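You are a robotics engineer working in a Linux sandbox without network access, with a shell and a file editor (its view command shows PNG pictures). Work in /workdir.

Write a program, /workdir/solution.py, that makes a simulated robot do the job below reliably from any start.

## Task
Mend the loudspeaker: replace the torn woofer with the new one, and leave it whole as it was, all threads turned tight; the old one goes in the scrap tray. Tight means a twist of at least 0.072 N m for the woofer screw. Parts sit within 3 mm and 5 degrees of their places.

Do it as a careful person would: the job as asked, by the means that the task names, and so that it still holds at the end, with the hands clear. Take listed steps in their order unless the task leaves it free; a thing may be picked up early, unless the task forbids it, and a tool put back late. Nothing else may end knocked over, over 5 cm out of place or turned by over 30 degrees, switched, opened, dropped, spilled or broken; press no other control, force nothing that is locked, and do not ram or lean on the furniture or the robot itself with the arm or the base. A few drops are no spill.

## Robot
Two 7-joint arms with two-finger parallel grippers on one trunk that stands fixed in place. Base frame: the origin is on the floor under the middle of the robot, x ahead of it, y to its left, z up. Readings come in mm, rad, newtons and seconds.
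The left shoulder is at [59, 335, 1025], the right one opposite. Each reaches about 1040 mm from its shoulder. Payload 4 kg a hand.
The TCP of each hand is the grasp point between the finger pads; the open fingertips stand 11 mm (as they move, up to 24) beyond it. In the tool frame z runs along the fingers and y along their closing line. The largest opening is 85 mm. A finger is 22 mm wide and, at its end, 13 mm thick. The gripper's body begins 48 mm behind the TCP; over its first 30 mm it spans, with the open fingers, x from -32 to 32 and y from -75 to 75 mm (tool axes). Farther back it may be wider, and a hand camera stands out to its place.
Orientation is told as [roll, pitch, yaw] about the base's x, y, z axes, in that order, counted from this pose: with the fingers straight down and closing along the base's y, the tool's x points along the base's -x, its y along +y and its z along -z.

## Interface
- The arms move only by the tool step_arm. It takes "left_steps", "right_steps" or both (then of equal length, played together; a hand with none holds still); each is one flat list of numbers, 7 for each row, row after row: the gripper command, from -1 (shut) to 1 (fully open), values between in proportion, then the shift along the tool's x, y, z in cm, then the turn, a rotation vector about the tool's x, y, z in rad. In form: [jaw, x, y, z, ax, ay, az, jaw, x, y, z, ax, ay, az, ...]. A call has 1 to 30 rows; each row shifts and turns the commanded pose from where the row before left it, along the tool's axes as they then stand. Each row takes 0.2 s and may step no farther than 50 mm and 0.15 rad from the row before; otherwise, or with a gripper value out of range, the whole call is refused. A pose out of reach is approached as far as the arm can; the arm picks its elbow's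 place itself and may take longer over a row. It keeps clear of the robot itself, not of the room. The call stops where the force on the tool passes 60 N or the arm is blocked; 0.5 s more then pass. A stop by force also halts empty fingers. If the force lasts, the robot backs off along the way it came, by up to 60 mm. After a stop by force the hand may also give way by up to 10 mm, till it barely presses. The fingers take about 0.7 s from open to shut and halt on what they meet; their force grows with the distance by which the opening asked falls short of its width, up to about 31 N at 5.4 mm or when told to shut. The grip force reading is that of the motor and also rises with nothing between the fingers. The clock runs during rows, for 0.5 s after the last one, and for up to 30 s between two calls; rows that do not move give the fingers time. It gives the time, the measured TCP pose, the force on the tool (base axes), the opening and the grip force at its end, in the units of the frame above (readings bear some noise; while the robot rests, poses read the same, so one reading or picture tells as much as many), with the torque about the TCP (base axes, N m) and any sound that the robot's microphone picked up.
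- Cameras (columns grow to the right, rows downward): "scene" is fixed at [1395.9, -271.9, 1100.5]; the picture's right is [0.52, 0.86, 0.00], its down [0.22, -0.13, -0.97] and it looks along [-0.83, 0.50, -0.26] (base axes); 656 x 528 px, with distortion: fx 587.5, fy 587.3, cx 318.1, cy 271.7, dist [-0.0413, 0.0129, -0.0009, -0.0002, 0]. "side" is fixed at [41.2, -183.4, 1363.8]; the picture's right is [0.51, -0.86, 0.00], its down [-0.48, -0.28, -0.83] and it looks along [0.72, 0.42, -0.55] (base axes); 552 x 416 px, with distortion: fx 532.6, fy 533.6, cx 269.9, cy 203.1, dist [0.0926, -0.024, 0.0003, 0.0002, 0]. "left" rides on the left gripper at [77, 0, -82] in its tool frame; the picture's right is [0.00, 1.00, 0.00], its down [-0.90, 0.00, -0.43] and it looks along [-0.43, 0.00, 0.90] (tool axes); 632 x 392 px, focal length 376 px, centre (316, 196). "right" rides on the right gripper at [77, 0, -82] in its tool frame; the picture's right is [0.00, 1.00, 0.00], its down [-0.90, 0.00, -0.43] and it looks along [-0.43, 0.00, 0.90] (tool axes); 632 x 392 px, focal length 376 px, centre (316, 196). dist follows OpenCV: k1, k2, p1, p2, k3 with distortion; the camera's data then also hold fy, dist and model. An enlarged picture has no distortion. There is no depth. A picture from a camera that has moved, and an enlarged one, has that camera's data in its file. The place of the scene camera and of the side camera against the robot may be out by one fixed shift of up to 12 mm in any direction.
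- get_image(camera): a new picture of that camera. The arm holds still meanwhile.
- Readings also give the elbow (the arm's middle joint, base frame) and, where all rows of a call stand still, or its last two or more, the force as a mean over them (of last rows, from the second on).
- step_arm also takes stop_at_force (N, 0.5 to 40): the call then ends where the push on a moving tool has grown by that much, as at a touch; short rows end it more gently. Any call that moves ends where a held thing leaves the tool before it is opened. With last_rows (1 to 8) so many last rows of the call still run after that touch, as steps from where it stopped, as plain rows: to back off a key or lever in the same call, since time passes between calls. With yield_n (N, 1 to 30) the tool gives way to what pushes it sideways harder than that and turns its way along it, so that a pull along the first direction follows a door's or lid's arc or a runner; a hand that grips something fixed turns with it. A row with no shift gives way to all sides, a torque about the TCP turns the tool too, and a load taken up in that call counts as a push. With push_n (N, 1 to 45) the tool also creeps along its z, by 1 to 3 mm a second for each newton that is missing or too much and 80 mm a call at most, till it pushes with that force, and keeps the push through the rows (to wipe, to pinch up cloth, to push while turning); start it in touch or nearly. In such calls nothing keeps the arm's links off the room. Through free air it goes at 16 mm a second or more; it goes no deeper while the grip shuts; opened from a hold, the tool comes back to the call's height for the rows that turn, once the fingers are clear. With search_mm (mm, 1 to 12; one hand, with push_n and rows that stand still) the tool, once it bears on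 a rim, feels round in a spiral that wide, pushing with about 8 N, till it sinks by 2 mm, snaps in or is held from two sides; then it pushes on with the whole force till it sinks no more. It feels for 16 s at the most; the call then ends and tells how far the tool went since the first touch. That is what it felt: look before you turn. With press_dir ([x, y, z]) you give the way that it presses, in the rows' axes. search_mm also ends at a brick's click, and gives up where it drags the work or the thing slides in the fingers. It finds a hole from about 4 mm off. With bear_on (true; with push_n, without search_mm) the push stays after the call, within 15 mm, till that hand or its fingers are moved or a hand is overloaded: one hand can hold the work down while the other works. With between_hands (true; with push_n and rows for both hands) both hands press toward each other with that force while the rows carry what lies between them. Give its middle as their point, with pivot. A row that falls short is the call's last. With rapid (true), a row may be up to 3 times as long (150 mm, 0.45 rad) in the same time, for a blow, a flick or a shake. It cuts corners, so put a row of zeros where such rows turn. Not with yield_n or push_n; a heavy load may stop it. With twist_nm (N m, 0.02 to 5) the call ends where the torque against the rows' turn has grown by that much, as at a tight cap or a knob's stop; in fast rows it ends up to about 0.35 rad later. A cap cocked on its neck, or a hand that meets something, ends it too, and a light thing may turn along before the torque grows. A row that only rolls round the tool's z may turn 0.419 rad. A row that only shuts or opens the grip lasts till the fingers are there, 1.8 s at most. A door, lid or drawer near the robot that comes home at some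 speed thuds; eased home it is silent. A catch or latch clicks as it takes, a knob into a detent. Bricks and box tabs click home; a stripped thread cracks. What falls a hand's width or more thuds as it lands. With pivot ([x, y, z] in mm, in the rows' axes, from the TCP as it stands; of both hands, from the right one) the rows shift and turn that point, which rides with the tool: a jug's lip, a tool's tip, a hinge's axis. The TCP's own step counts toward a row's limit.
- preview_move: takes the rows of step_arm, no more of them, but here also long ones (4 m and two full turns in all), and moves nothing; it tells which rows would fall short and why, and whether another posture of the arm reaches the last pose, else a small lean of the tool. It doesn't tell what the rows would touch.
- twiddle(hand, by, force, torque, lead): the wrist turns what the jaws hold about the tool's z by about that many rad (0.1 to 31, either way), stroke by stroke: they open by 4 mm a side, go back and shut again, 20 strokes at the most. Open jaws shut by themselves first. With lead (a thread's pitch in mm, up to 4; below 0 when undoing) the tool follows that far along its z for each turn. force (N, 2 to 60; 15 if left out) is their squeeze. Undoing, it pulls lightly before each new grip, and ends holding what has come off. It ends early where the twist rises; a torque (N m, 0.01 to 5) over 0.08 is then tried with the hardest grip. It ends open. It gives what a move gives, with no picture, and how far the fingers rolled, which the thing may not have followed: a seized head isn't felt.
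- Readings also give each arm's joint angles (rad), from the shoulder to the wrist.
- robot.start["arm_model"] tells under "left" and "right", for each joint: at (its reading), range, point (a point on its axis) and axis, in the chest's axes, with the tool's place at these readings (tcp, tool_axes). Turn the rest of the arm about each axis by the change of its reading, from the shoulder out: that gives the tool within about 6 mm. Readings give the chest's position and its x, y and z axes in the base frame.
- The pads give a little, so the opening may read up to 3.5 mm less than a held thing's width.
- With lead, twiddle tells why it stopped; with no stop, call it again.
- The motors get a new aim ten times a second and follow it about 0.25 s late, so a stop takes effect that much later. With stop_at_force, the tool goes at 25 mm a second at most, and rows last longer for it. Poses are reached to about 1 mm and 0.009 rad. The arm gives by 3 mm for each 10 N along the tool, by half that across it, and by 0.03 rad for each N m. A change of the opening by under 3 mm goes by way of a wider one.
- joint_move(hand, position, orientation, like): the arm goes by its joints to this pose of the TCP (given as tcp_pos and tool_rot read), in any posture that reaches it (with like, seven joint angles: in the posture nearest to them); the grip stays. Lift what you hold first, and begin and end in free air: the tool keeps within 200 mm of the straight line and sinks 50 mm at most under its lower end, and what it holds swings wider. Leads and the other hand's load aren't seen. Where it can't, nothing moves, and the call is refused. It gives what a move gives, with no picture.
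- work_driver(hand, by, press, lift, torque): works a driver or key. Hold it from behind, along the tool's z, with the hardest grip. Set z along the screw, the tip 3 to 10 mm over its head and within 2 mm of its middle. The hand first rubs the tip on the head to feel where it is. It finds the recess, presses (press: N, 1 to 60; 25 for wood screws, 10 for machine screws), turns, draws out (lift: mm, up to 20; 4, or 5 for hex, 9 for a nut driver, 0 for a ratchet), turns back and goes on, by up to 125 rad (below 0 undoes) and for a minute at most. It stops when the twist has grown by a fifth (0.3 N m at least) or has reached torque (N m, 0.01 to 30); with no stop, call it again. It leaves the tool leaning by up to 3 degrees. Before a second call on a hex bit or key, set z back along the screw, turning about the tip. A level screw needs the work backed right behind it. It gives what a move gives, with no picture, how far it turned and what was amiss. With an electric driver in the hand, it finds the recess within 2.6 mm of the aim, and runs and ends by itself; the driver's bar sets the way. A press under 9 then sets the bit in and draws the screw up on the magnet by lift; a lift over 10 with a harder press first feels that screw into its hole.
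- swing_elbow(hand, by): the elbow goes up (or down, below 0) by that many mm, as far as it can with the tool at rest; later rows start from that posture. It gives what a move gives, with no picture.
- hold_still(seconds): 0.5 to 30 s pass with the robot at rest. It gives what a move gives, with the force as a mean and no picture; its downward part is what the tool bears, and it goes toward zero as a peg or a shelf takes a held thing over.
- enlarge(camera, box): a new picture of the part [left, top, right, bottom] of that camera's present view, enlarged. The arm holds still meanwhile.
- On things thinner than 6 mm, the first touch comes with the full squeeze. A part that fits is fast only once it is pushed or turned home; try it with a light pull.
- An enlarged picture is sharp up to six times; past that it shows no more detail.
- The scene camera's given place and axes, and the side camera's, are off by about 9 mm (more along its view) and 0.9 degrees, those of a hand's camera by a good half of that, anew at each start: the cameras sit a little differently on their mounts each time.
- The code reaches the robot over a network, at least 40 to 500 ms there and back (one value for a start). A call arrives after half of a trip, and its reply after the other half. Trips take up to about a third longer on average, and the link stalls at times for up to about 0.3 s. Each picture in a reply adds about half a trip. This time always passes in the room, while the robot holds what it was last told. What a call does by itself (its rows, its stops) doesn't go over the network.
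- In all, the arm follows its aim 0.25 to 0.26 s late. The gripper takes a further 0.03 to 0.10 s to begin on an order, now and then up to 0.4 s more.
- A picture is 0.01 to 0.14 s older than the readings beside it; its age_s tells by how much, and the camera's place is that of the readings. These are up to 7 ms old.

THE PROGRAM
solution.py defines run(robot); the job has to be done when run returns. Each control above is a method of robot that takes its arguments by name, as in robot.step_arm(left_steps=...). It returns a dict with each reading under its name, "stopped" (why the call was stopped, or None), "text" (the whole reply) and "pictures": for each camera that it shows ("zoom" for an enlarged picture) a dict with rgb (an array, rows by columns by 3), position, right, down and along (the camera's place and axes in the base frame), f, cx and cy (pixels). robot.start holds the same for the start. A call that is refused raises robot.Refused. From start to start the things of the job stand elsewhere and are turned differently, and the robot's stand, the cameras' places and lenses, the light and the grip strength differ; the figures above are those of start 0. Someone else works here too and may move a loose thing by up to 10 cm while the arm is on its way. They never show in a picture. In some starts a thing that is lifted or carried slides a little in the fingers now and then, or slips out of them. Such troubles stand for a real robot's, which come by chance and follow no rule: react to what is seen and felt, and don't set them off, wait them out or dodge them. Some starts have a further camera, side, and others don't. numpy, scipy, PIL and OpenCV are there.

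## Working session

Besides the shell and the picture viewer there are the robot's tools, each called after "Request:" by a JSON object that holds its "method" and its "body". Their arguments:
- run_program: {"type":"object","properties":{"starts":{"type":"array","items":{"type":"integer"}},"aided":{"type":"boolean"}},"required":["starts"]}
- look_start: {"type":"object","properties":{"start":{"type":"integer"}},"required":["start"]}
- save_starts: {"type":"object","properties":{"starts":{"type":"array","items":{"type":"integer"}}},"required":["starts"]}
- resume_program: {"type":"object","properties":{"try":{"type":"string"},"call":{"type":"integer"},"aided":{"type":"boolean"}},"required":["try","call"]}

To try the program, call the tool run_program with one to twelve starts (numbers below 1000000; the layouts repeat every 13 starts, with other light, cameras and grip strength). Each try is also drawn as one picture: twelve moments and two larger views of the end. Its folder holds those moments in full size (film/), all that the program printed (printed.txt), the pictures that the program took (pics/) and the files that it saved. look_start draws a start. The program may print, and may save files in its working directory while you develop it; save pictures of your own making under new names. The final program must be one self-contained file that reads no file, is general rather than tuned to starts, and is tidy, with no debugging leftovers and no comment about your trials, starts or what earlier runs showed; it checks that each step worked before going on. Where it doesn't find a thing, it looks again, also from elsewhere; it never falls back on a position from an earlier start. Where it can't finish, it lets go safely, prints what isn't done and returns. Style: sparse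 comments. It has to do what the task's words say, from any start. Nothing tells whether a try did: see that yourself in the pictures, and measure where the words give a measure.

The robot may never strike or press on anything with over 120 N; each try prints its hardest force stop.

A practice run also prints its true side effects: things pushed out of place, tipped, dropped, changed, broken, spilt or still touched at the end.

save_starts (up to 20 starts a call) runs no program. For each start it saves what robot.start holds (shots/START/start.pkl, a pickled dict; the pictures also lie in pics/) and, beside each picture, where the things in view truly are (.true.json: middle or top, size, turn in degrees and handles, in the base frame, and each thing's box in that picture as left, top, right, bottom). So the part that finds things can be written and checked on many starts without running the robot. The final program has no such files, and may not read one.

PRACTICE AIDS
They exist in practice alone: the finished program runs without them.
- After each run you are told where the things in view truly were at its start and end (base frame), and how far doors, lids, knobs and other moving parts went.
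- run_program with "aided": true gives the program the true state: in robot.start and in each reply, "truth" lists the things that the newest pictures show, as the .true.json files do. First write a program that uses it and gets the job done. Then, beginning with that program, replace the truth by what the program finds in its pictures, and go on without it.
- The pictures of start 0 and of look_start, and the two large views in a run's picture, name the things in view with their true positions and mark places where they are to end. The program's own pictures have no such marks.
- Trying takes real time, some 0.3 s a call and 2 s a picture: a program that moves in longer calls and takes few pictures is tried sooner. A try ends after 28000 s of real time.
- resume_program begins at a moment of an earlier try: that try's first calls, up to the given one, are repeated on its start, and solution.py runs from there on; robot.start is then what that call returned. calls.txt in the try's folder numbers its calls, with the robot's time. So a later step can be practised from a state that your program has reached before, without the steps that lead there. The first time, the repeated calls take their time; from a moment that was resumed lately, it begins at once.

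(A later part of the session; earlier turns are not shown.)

```bash
cd /workdir; sed -n '1,34p' runs/010_start3/printed.txt | cut -c1-200; python3 - <<'E'
import pickle
for s in (10,3,5):
  L=pickle.load(open(f'/workdir/runs/010_start{s}/data.pkl','rb'))
  print(s)
  for e in L:
    if e['tag'] in ('over0','over1','cal0','cal4','cal8','new0','spk0','pregrasp','grip','held0','carry'): print('  ',e['tag'],e['read']['left_joint angles'],e['read']['left_elbow'],e['read']['left_tcp_pos'])
E
```

```text
driver before/after [439. 231. 899.] [439.0, 231.0, 899.0]
[0.075, 0.175, -0.487, 2.124, 0.668, 0.707, 1.726]
gripped t 48.8 [439.0, 231.6, 954.2] [-0.005, -0.422, 0.389] F [-0.3, -0.2, 0.1] T [-0.01, -0.03, 0.02] w 42.1 24.6 stop None []
grip tip in hand [ 85.9  -0.6 189.6] [-0.41  0.   -0.91] 42.1
lift tip in hand [ 85.2  -0.5 190.2] [-0.41  0.   -0.91] 42.1
lift tip in hand [ 85.2  -0.5 190.2] [-0.41  0.   -0.91] 42.1
   ! ['left hand out of reach, approached as far as the arm can: row 10 (row 10: joint 6 at its end (1 is at the shoulder); short by 19.0 mm and 0.07 rad)']
carry tip in hand [ 85.1  -0.6 189.2] [-0.41  0.   -0.91] 42.1
bar t 62.7 [427.4, 34.9, 1086.3] [0.031, 1.311, -1.538] F [-0.3, -0.7, -0.4] T [-0.01, 0.01, 0.0] w 85.1 0.0 stop None []
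[2.463, -0.81, 1.859, 2.058, -1.072, 0.52, 2.204]
   10.1 -0.3 0.3 -5.0
   12.3 0.2 -0.2 -5.0
   14.4 0.2 0.8 -5.0
   16.1 -0.7 0.0 -5.0
   18.0 -0.5 1.1 -5.0
   20.3 0.2 -0.4 -5.0
   21.7 -0.9 -0.5 -5.0
   25.1 0.4 0.1 -5.0
   -9.3 -0.2 -0.5 -5.0
   -12.9 -0.3 0.3 -5.0
   -13.9 0.4 -0.4 -5.0
   -15.5 -0.5 0.4 -5.0
   -18.1 0.4 -0.1 -5.0
   -19.5 2.3 -2.4 -5.0
   -20.6 4.3 -3.3 -5.0
   -22.9 6.8 -6.2 -5.0
bar tip in hand [ 85.2  -0.6 189.2] [-0.41  0.   -0.91] 42.1
over tip in hand [ 85.9  -0.9 190. ] [-0.41  0.   -0.91] 42.1
[643.  63. 867.] [([643.0, 62.0, 880.0], [0.01, 0.01, 1.0], -0.3)] [0.469, 0.52, -0.045, 1.112, 0.185, 1.121, 2.721]
   tip [643.1  62.8 872.2] [0.5, 1.0, 0.9] [0.13, -0.06, 0.01] [([643.0, 63.0, 873.0], -0.3)]
   tip [643.7  62.8 875. ] [-0.5, 0.1, 13.1] [0.22, 0.13, -0.02] [([643.0, 63.0, 876.0], 1698.6)]
   tip [644.1  62.4 876.2] [0.1, 1.7, 11.7] [0.21, 0.08, -0.05] [([644.0, 63.0, 877.0], 4115.5)]
   tip [644.2  62.2 876.2] [-1.0, -0.4, 10.7] [0.1, -0.03, -0.05] [([644.0, 63.0, 877.0], 5853.4)]
[([644.0, 63.0, 872.0], 1.0, 0), ([643.0, 141.0, 867.0], 0.0, 0), ([721.0, 63.0, 867.0], 0.0, 0), ([721.0, 141.0, 867.0], 0.0, 0)]
10
   over0 [-0.073, 0.323, -0.951, 1.103, 0.274, 1.838, 2.267] [189.8, 345.5, 1423.4] [399.4, 130.6, 1200.2]
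   over1 [0.002, 0.504, -0.843, 1.11, 0.553, 1.511, 2.3] [257.9, 335.2, 1392.1] [559.8, 129.4, 1129.3]
   cal0 [-0.288, 0.239, -0.904, 1.312, 0.188, 1.674, 2.297] [151.7, 364.1, 1433.9] [407.3, 186.2, 1159.7]
   cal4 [0.101, 0.122, -0.712, 1.751, 0.225, 1.522, 0.546] [107.4, 331.1, 1443.8] [294.0, 183.0, 1060.2]
   cal8 [0.202, 0.038, -0.735, 1.679, 0.346, 1.285, -1.183] [74.5, 334.9, 1445.3] [355.2, 95.5, 1111.5]
   new0 [0.41, 0.548, -0.787, 1.347, 0.391, 1.401, 0.728] [259.3, 251.2, 1386.4] [372.1, -38.4, 1025.7]
   spk0 [0.417, 0.979, -0.883, 0.475, 0.838, 1.745, 2.288] [381.7, 197.4, 1262.6] [631.3, -15.5, 1041.7]
   pregrasp [-1.129, 0.349, -1.969, 2.115, 0.693, 0.897, 2.244] [104.6, 459.1, 1421.4] [379.7, 177.5, 1023.8]
   grip [-0.852, 0.236, -1.548, 2.286, 0.764, 0.571, 2.178] [112.5, 407.4, 1434.5] [379.4, 178.5, 952.6]
   held0 [-1.171, 0.37, -2.047, 2.075, 0.684, 0.967, 2.257] [101.8, 471.3, 1419.8] [378.7, 178.4, 1042.6]
   carry [-1.199, 0.382, -2.213, 1.791, 0.625, 1.312, 2.339] [102.1, 477.7, 1417.0] [377.1, 176.9, 1141.7]
3
   over0 [0.164, 0.262, -0.545, 1.1, 0.141, 1.82, 2.384] [165.0, 320.9, 1432.9] [401.4, 128.8, 1199.3]
   over1 [0.161, 0.424, -0.487, 1.126, 0.349, 1.443, 2.436] [226.7, 307.6, 1407.9] [559.9, 133.0, 1130.2]
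   cal0 [-0.098, 0.281, -0.466, 1.196, 0.124, 1.684, 2.538] [171.6, 344.5, 1431.0] [467.2, 236.3, 1159.1]
   cal4 [0.258, 0.131, -0.286, 1.714, 0.239, 1.482, 0.812] [112.8, 321.9, 1443.1] [353.8, 237.4, 1060.1]
   cal8 [0.464, 0.023, -0.211, 1.684, 0.283, 1.211, -0.915] [68.3, 328.9, 1443.7] [413.3, 149.8, 1111.5]
   new0 [0.375, 0.548, -0.332, 1.21, 0.173, 1.415, 1.232] [263.0, 253.9, 1383.3] [498.8, 53.7, 1026.8]
   spk0 [0.241, 0.845, -0.511, 0.658, 0.466, 1.585, 2.519] [365.8, 261.8, 1307.0] [671.4, 99.4, 1041.9]
   pregrasp [0.009, 0.066, -0.517, 1.967, 0.461, 0.901, 1.997] [83.1, 334.9, 1447.0] [440.1, 231.7, 1024.1]
   grip [0.075, 0.175, -0.487, 2.124, 0.668, 0.709, 1.724] [128.1, 330.2, 1437.9] [439.0, 231.6, 954.2]
   held0 [0.007, 0.038, -0.511, 1.925, 0.428, 0.951, 2.028] [73.6, 336.7, 1445.5] [439.3, 231.3, 1044.4]
   carry [0.998, 0.578, 0.274, 0.684, 0.267, 2.058, 1.265] [190.0, 141.9, 1377.7] [431.8, 36.2, 1192.4]
5
   over0 [0.176, 0.237, -0.497, 1.129, 0.117, 1.796, 2.41] [158.0, 316.9, 1435.9] [399.6, 131.5, 1197.5]
   over1 [0.197, 0.433, -0.445, 1.103, 0.333, 1.461, 2.443] [231.0, 300.5, 1409.3] [560.1, 128.7, 1130.0]
   cal0 [0.164, 0.061, -0.504, 1.438, 0.042, 1.646, 2.215] [82.9, 333.4, 1447.1] [329.3, 136.4, 1160.4]
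   cal4 [0.618, 0.066, -0.424, 1.785, 0.12, 1.541, 0.339] [86.5, 320.4, 1445.6] [216.7, 134.2, 1060.5]
   cal8 [0.597, 0.061, -0.646, 1.662, 0.386, 1.388, -1.473] [82.5, 322.6, 1445.8] [278.2, 43.8, 1110.6]
   new0 [0.623, 0.522, -0.632, 1.337, 0.304, 1.388, 0.667] [233.5, 211.6, 1393.3] [321.9, -77.8, 1024.3]
   spk0 [0.478, 0.846, -0.757, 0.742, 0.668, 1.621, 2.098] [341.0, 193.8, 1306.5] [556.8, -62.6, 1041.7]
   pregrasp [-0.176, -0.304, -0.764, 2.185, -0.162, 0.771, 3.011] [-69.1, 312.5, 1425.1] [303.3, 127.9, 1023.9]
   grip [-0.103, -0.112, -0.867, 2.36, 0.145, 0.471, 2.63] [9.3, 332.9, 1442.3] [301.8, 128.5, 952.7]
   held0 [0.145, -0.274, -0.532, 2.14, -0.03, 0.84, 2.852] [-56.4, 352.3, 1428.3] [299.5, 128.3, 1043.5]
   carry [1.082, 0.571, 0.209, 0.695, 0.304, 2.046, 1.257] [170.5, 130.1, 1375.6] [400.3, -2.6, 1192.1]
```

View /workdir/runs/010_start10/film.png

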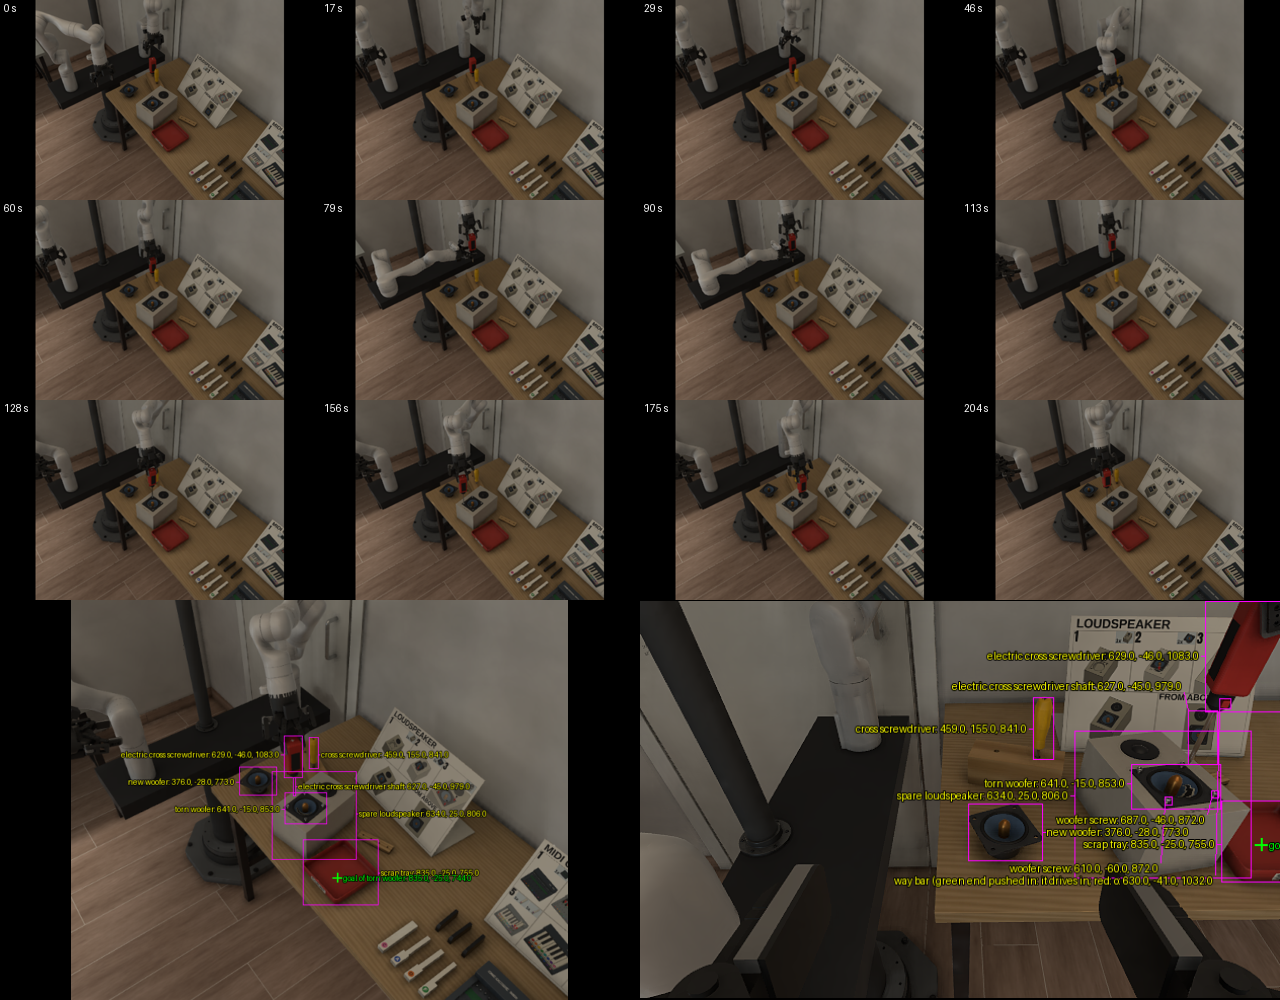

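```bash
cd /workdir; cat > dev/show.py <<'E'
import pickle,sys,cv2,numpy as np
def load(run): return pickle.load(open(f'/workdir/runs/{run}/data.pkl','rb'))
def sheet(ims,cols,out='/workdir/view/a.png',sc=1):
    h=max(i.shape[0] for i in ims); w=max(i.shape[1] for i in ims)
    M=np.zeros((((len(ims)+cols-1)//cols)*h,cols*w,3),np.uint8)
    for i,im in enumerate(ims): M[(i//cols)*h:(i//cols)*h+im.shape[0],(i%cols)*w:(i%cols)*w+im.shape[1]]=im
    if sc!=1: M=cv2.resize(M,None,fx=sc,fy=sc,interpolation=cv2.INTER_AREA)
    cv2.imwrite(out,M[:,:,::-1])
if __name__=='__main__':
    ims=[]
    for run in sys.argv[1].split(','):
        L=load(run)
        for tag in sys.argv[2].split(','):
            ims+= [e['pic']['rgb'] for e in L if e['tag']==tag][:1]
    sheet(ims,int(sys.argv[3]),sc=float(sys.argv[4]) if len(sys.argv)>4 else 1)
E
python3 dev/show.py 010_start3 over0,over1,cal1,new0,spk0,spk1,pregrasp,held0,at,side1,bar0,bar1 3
```

```text
(no output)
```

View /workdir/view/a.png

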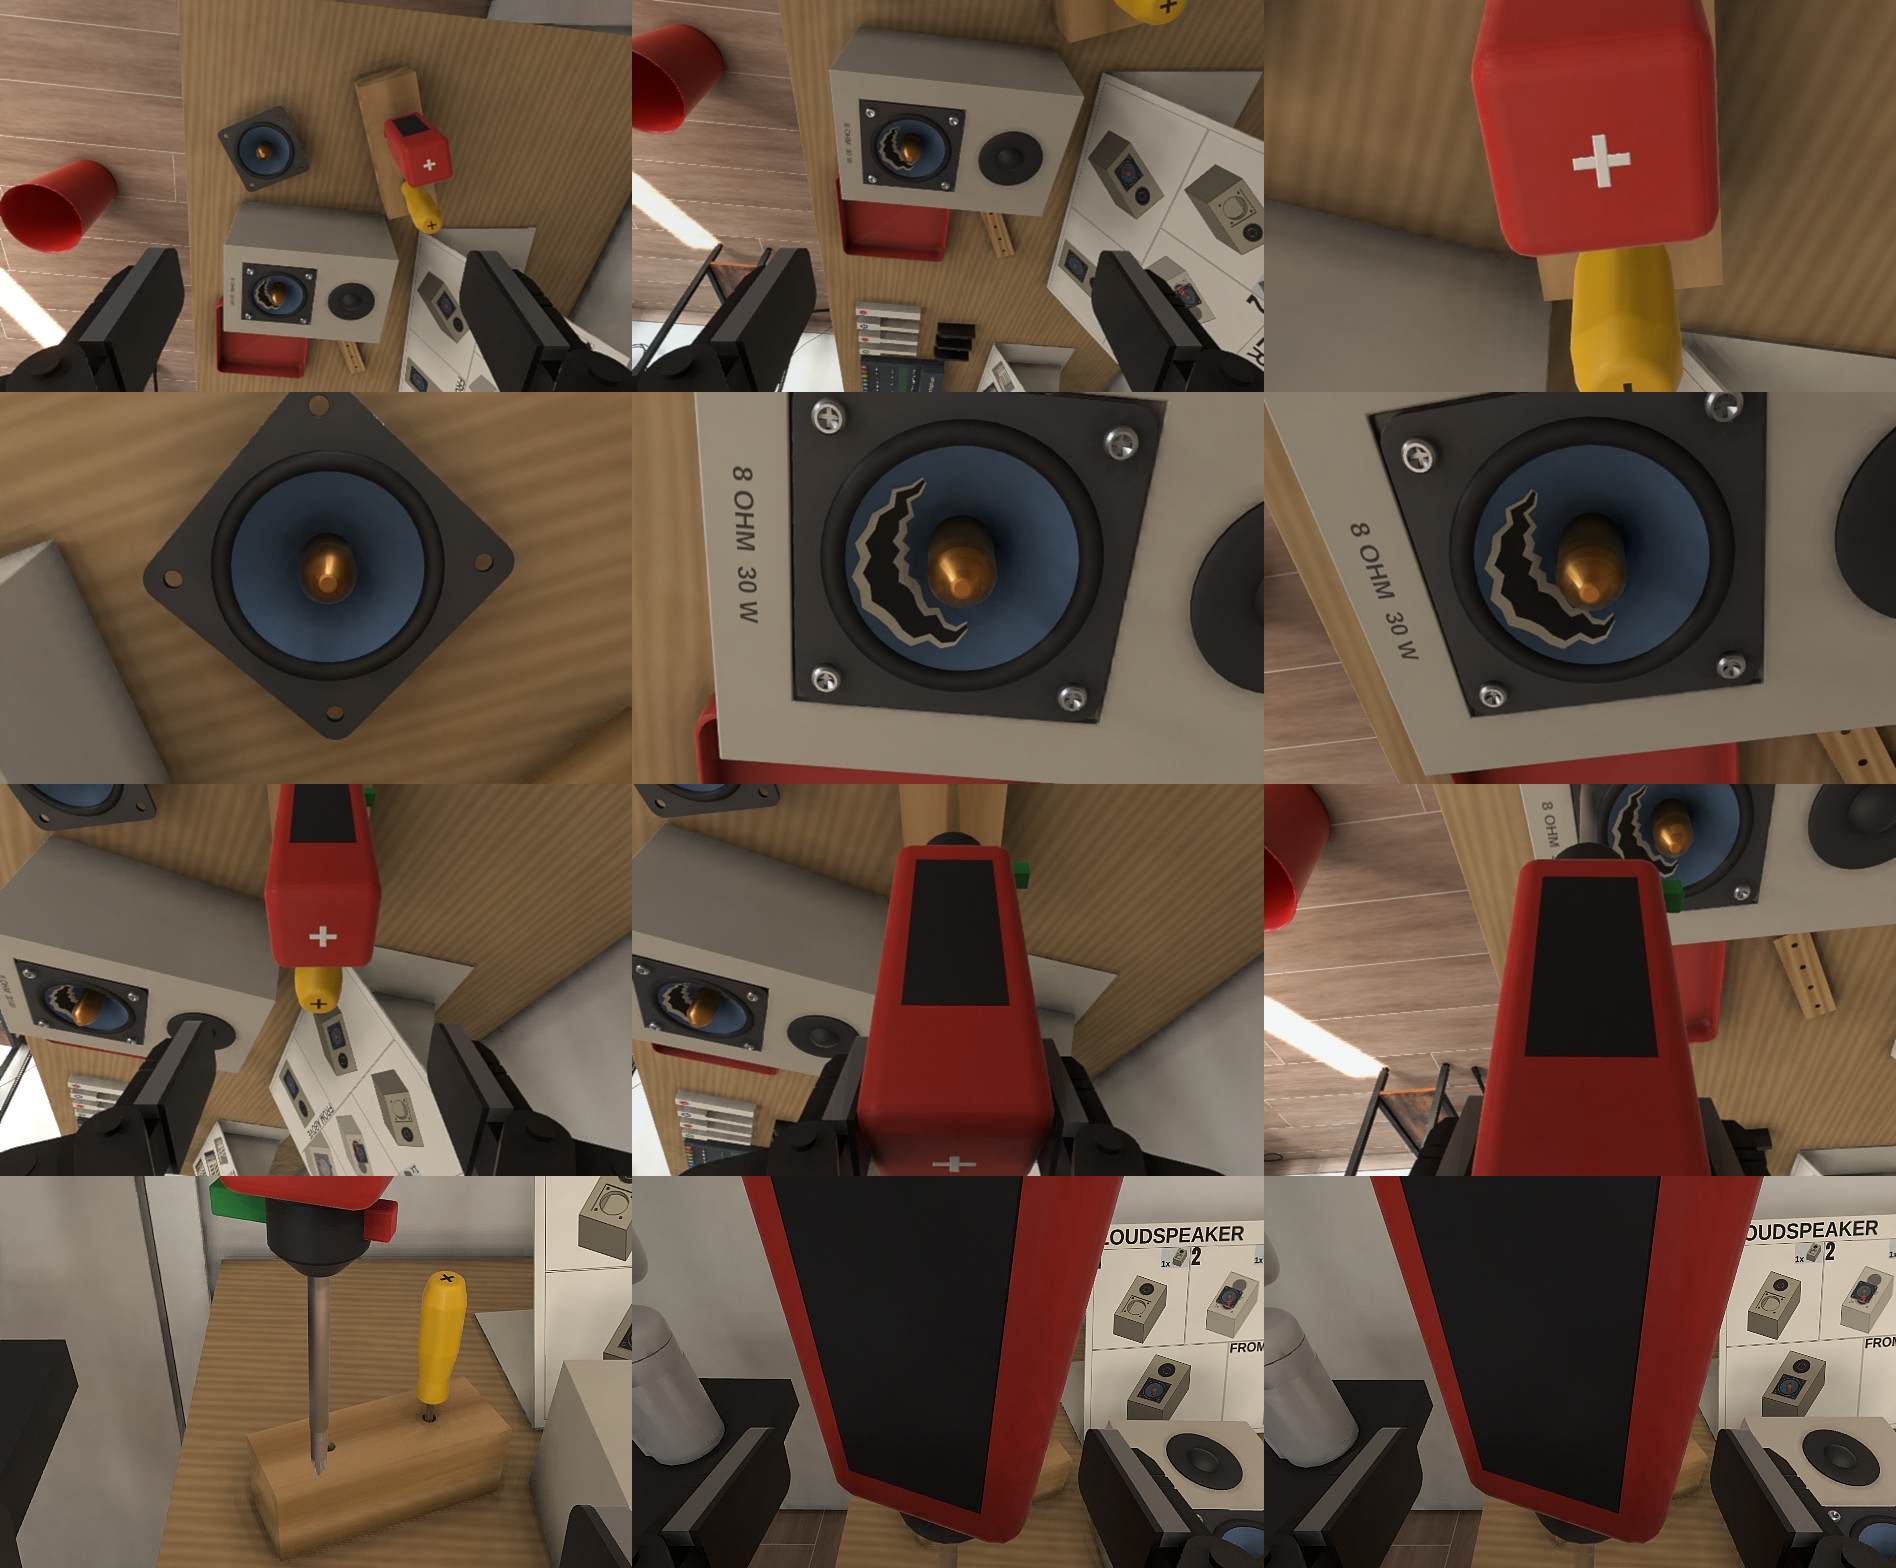

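```bash
cd /workdir; ls; ls dev runs; cat dev/base.py; cat dev/e5.py
```

```text
dev
pics
runs
shots
solution.py
start0
view
dev:
base.py
calsim.py
e1.py
e2.py
e3.py
e4.py
e5.py
kin.py
mont.py
reach.py
show.py
strip.py
sum.py

runs:
002_start0
003_start0
004_start0
005_start0
006_start0
007_start0
008_start0
009_start10
010_start10
010_start3
010_start5
import numpy as np, cv2, pickle, time
from scipy.spatial.transform import Rotation as Rot
R0 = np.diag([-1.0, 1.0, -1.0])
def rpy2R(rpy): return Rot.from_euler('xyz', rpy).as_matrix() @ R0
def R2rpy(R): return Rot.from_matrix(R @ R0).as_euler('xyz')
def down(yaw): return rpy2R([0,0,yaw])
class Bot:
    def __init__(s, robot):
        s.r = robot; s.last = robot.start; s.truth={}
        s.jaw = {h: (1.0 if robot.start[h+'_width']>80 else -1.0) for h in ('left','right')}
        s.note(robot.start)
    def note(s, rep):
        if 'left_tcp_pos' in rep: s.last = rep
        for t in rep.get('truth', []) or []:
            if t['name']!='woofer screw': s.truth[t['name'][:32]] = t
        return rep
    def pose(s, h):
        return np.array(s.last[h+'_tcp_pos'], float), rpy2R(s.last[h+'_tool_rot'])
    def rows(s, h, way, jaw=None, mm=40, rad=0.14):
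        p, R = s.pose(h); out=[]
        if jaw is not None: s.jaw[h]=jaw
        for q, Q in way:
            q=np.array(q,float); Q = R if Q is None else Q
            rv = Rot.from_matrix(R.T@Q).as_rotvec()
            n = int(max(1, np.ceil(np.linalg.norm(q-p)/mm), np.ceil(np.linalg.norm(rv)/rad)))
            d=(q-p)/n
            for i in range(n):
                out.append([s.jaw[h], *(R.T@d/10), *(rv/n)])
                R = R@Rot.from_rotvec(rv/n).as_matrix()
            p=q
        return out
    def go(s, h, *way, jaw=None, mm=40, rad=0.14, still=0, **kw):
        rows = s.rows(h, way, jaw, mm, rad) + [[s.jaw[h],0,0,0,0,0,0]]*still
        for i in range(0,len(rows),30):
            rep = s.note(s.r.step_arm(**{h+'_steps':[float(v) for r in rows[i:i+30] for v in r]}, **kw))
            if rep['stopped']: print('STOPPED', rep['stopped']); break
        return rep
    def show(s, tag, h):
        l=s.last
        print(tag, 't',l['clock'], l[h+'_tcp_pos'], l[h+'_tool_rot'], 'F',l[h+'_force'], 'T',l[h+'_torque'], 'w', l[h+'_width'], l[h+'_gripper_force'], 'stop', l['stopped'], list(l.get('pictures',{})))
def screws(rep): return [(t['centre'],t['yaw'],t['tilt']) for t in rep['truth'] if t['name']=='woofer screw']
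def shaft(rep): return [(t['pivot'],t['axis'],t['now']) for t in rep['truth'] if t['name'].endswith('shaft')]
def extra(rep): return [l for l in rep['text'].split('\n') if not l.startswith(('left_','right_','chest','clock'))]
def hand(yaw,tilt): return rpy2R([0,-tilt,yaw])
def settle(b,h,p,R,tip=np.zeros(3),n=4,tol=0.3,verbose=False):
    for i in range(n):
        q,Q=b.pose(h); e=(p+R@tip)-(q+Q@tip); a=Rot.from_matrix(R@Q.T).as_rotvec()
        if verbose: print('    err',e.round(2),a.round(4))
        if np.linalg.norm(e)<tol and np.linalg.norm(a)<0.006: break
        b.go(h,(p,R),mm=5,still=1)
def lookat(cam,target,up=(0,0,1)):
    """tool pose whose camera stands at cam and looks at target"""
    a=np.array(target,float)-cam; a/=np.linalg.norm(a); r=np.cross(a,up); r/=np.linalg.norm(r); d=np.cross(a,r)
    C=np.array([[0,1,0],[-0.9026,0,-0.4305],[-0.4305,0,0.9026]]).T
    R=np.column_stack([r,d,a])@C.T
    u,_,v=np.linalg.svd(R); R=u@v
    return np.array(cam)-R@[77,0,-82],R
def project(pic,P):
    v=np.array(P,float)-pic['position']; z=v@pic['along']
    return np.array([pic['cx']+pic['f']*(v@pic['right'])/z, pic['cy']+pic['f']*(v@pic['down'])/z])
def zoom(b,h,P,mm):
    p,R=b.pose(h); pic=dict(position=p+R@[77,0,-82],right=R@[0,1,0],down=R@[-0.9026,0,-0.4305],along=R@[-0.4305,0,0.9026],f=376,cx=316,cy=196)
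    u,v=project(pic,P); r=max(33,mm*376/((np.array(P)-pic['position'])@pic['along']))
    r=min(r,196); u=np.clip(u,r,632-r); v=np.clip(v,r,392-r)
    return b.note(b.r.enlarge(camera=h,box=[int(u-r),int(v-r),int(u+r),int(v+r)]))
CAMAX=np.array([[0,1,0],[-0.9026,0,-0.4305],[-0.4305,0,0.9026]]).T
def view(P,yaw,tilt,roll,dist,u,v):
    R=rpy2R([np.radians(roll),-np.radians(tilt),np.radians(yaw)]); d=np.array([(u-316)/376,(v-196)/376,1]); d/=np.linalg.norm(d)
    return P-dist*R@CAMAX@d-R@[77,0,-82],R
def thing(rep,name):
    return [t for t in rep['truth'] if t['name'].startswith(name)][0]
def run(robot):
    import json
    b=Bot(robot); T=b.truth; log=[]
    def keep(tag,r):
        p=list(r['pictures'].values())[0]
        log.append(dict(tag=tag,pic=p,truth=r['truth'],read={k:v for k,v in b.last.items() if k.startswith(('left_','right_'))}))
        pickle.dump(log,open('data.pkl','wb')); return r
    def pic(tag,h='left'): return keep(tag,b.note(robot.get_image(camera=h)))
    def ex(r): 
        e=[x for x in extra(r) if 'allow a turn' not in x]
        if e: print('   !',e)
    ex(b.go('right',([300,-430,1150],down(0))))
    ex(b.go('left',([400,130,1200],hand(0.1,0.0)))); pic('over0')
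    ex(b.go('left',([560,130,1130],hand(0.1,0.25)))); pic('over1')
    d=np.array(T['electric cross screwdriver']['centre']); top=d+[0,0,67]
    V=[(15,0,0,280,316,90),(15,15,0,175,316,120),(15,-20,0,200,500,70),(60,0,20,280,110,90),(100,15,0,190,130,100),(100,-20,0,280,316,230),(150,0,-20,270,530,110),(190,10,0,165,316,60),(190,-20,0,260,200,170)]
    for i,v in enumerate(V):
        ex(b.go('left',view(top,*v),still=2)); keep('cal%d'%i,zoom(b,'left',top,35))
    n=np.array(T['new woofer']['centre'])+[0,0,18]
    ex(b.go('left',([top[0],top[1]-60,1060],hand(1.7,0))))
    ex(b.go('left',view(n,70,0,0,330,316,130),still=2)); keep('new0',zoom(b,'left',n,70))
    ex(b.go('left',view(n,10,-5,0,330,316,130),still=2)); keep('new1',zoom(b,'left',n,70))
    w=np.array(T['torn woofer']['centre'])+[0,0,18]
    ex(b.go('left',view(w,5,8,0,260,316,120),still=2)); pic('spk'); keep('spk0',zoom(b,'left',w,58))
    ex(b.go('left',view(w,-10,12,0,190,316,130),still=2)); keep('spk1',zoom(b,'left',w,58))
    S=sorted([np.array(s[0]) for s in screws(log[-1])],key=lambda s:s[0])
    ex(b.go('left',(b.pose('left')[0]+[-40,0,80],None)))
    d=np.array(T['electric cross screwdriver']['centre']); yaw=np.radians(T['electric cross screwdriver']['yaw'])
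    th=np.radians(24); Q=hand(yaw,th); g=np.array([d[0],d[1]+0.5,966-13])
    ex(b.go('left', (g+[0,0,70],Q), jaw=0.6)); pic('pregrasp')
    print('driver before/after',d,T['electric cross screwdriver']['centre'])
    d=np.array(T['electric cross screwdriver']['centre']); g=np.array([d[0],d[1]+0.5,966-13])
    ex(b.go('left', (g+[0,0,70],Q),(g,Q), mm=15, still=1)); settle(b,'left',g,Q,n=2); print(b.last['left_joint angles'])
    b.go('left', jaw=-1, still=5); b.show('gripped','left')
    def tipnow(tag):
        if tag in ('grip','carry','bar'): pic(tag); b.note(robot.hold_still(seconds=0.5))
        p,R=b.pose('left'); s=T['electric cross screwdriver shaft']; t=R.T@(np.array(s['pivot'])-p); print(tag,'tip in hand',t.round(1),(R.T@s['axis']).round(2),b.last['left_width']); return t
    tipnow('grip')
    p,R=b.pose('left')
    ex(b.go('left', (p+[0,0,90],None), mm=15, still=1)); tipnow('lift')
    keep('held0',zoom(b,'left',b.pose('left')[0]+[0,0,-80],75))
    Q=hand(np.pi/2,th); c=np.array([430,-40,1000.])
    tip=tipnow('lift')
    ex(b.go('left', (p+[0,0,200],None),(c-Q@tip,Q), still=2)); tip=tipnow('carry')
    pic('held1')
    K='way bar (green end pushed in: it'; bar=np.array(T[K]['centre']); ax=np.array(T[K]['axis'])
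    H=hand(np.pi/2,np.radians(75)); H=H@Rot.from_euler('z',np.pi).as_matrix()
    q=bar-H[:,2]*3+[0,0,-3]
    ex(b.go('right',(q+[0,-120,0],H),jaw=1)); pic('side0','right'); keep('side1',zoom(b,'right',bar+[0,0,-50],65))
    ex(b.go('right',(q,H),mm=20,still=1)); pic('bar0','right'); b.show('bar','right'); print(b.last['right_joint angles'])
    for sgn in (1,-1):
        for i in range(8):
            p,R=b.pose('right'); r=b.go('right',(q+sgn*ax*(10+2*i),H),mm=4,still=3); ex(r)
            print('  ',((b.pose('right')[0]-q)@ax).round(1),(np.array(r['right_force'])@ax).round(1),(np.array(r['left_force'])@ax).round(1),T[K]['now'])
        b.go('right',(q,H),mm=10,still=1); pic('bar%d'%sgn,'right'); pic('held_bar%d'%sgn)
    ex(b.go('right',(q+[0,-120,0],H),([300,-430,1150],H)))
    tip=tipnow('bar')
    for s in S:
        Q=hand(np.arctan2(s[1]-335,s[0]-60)+0.3,th)
        t=s+[0,0,13]
        ex(b.go('left',(t+[0,0,25]-Q@tip,Q),still=1)); tip=tipnow('over')
        ex(b.go('left',(t-Q@tip,Q),mm=10,still=1))
        settle(b,'left',t-Q@tip,Q,tip,tol=0.7)
        r=keep('at',zoom(b,'left',t+[0,0,70],75)); print(s,shaft(r),b.last['left_joint angles'])
        for F,n in ((3,8),(14,15),(14,15),(14,10)):
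            r=b.go('left',still=n,push_n=F,press_dir=list(Q.T@[0,0,-1])); ex(r)
            p,R=b.pose('left'); print('   tip',(p+R@tip).round(1),r['left_force'],r['left_torque'],[x[::2] for x in shaft(r)])
        p,R=b.pose('left'); b.go('left',(p+[0,0,35],R),mm=10,still=1); print(screws(b.last))
    p,R=b.pose('left'); ex(b.go('left',(p+[-60,0,30],R)))
    tipnow('end')
```

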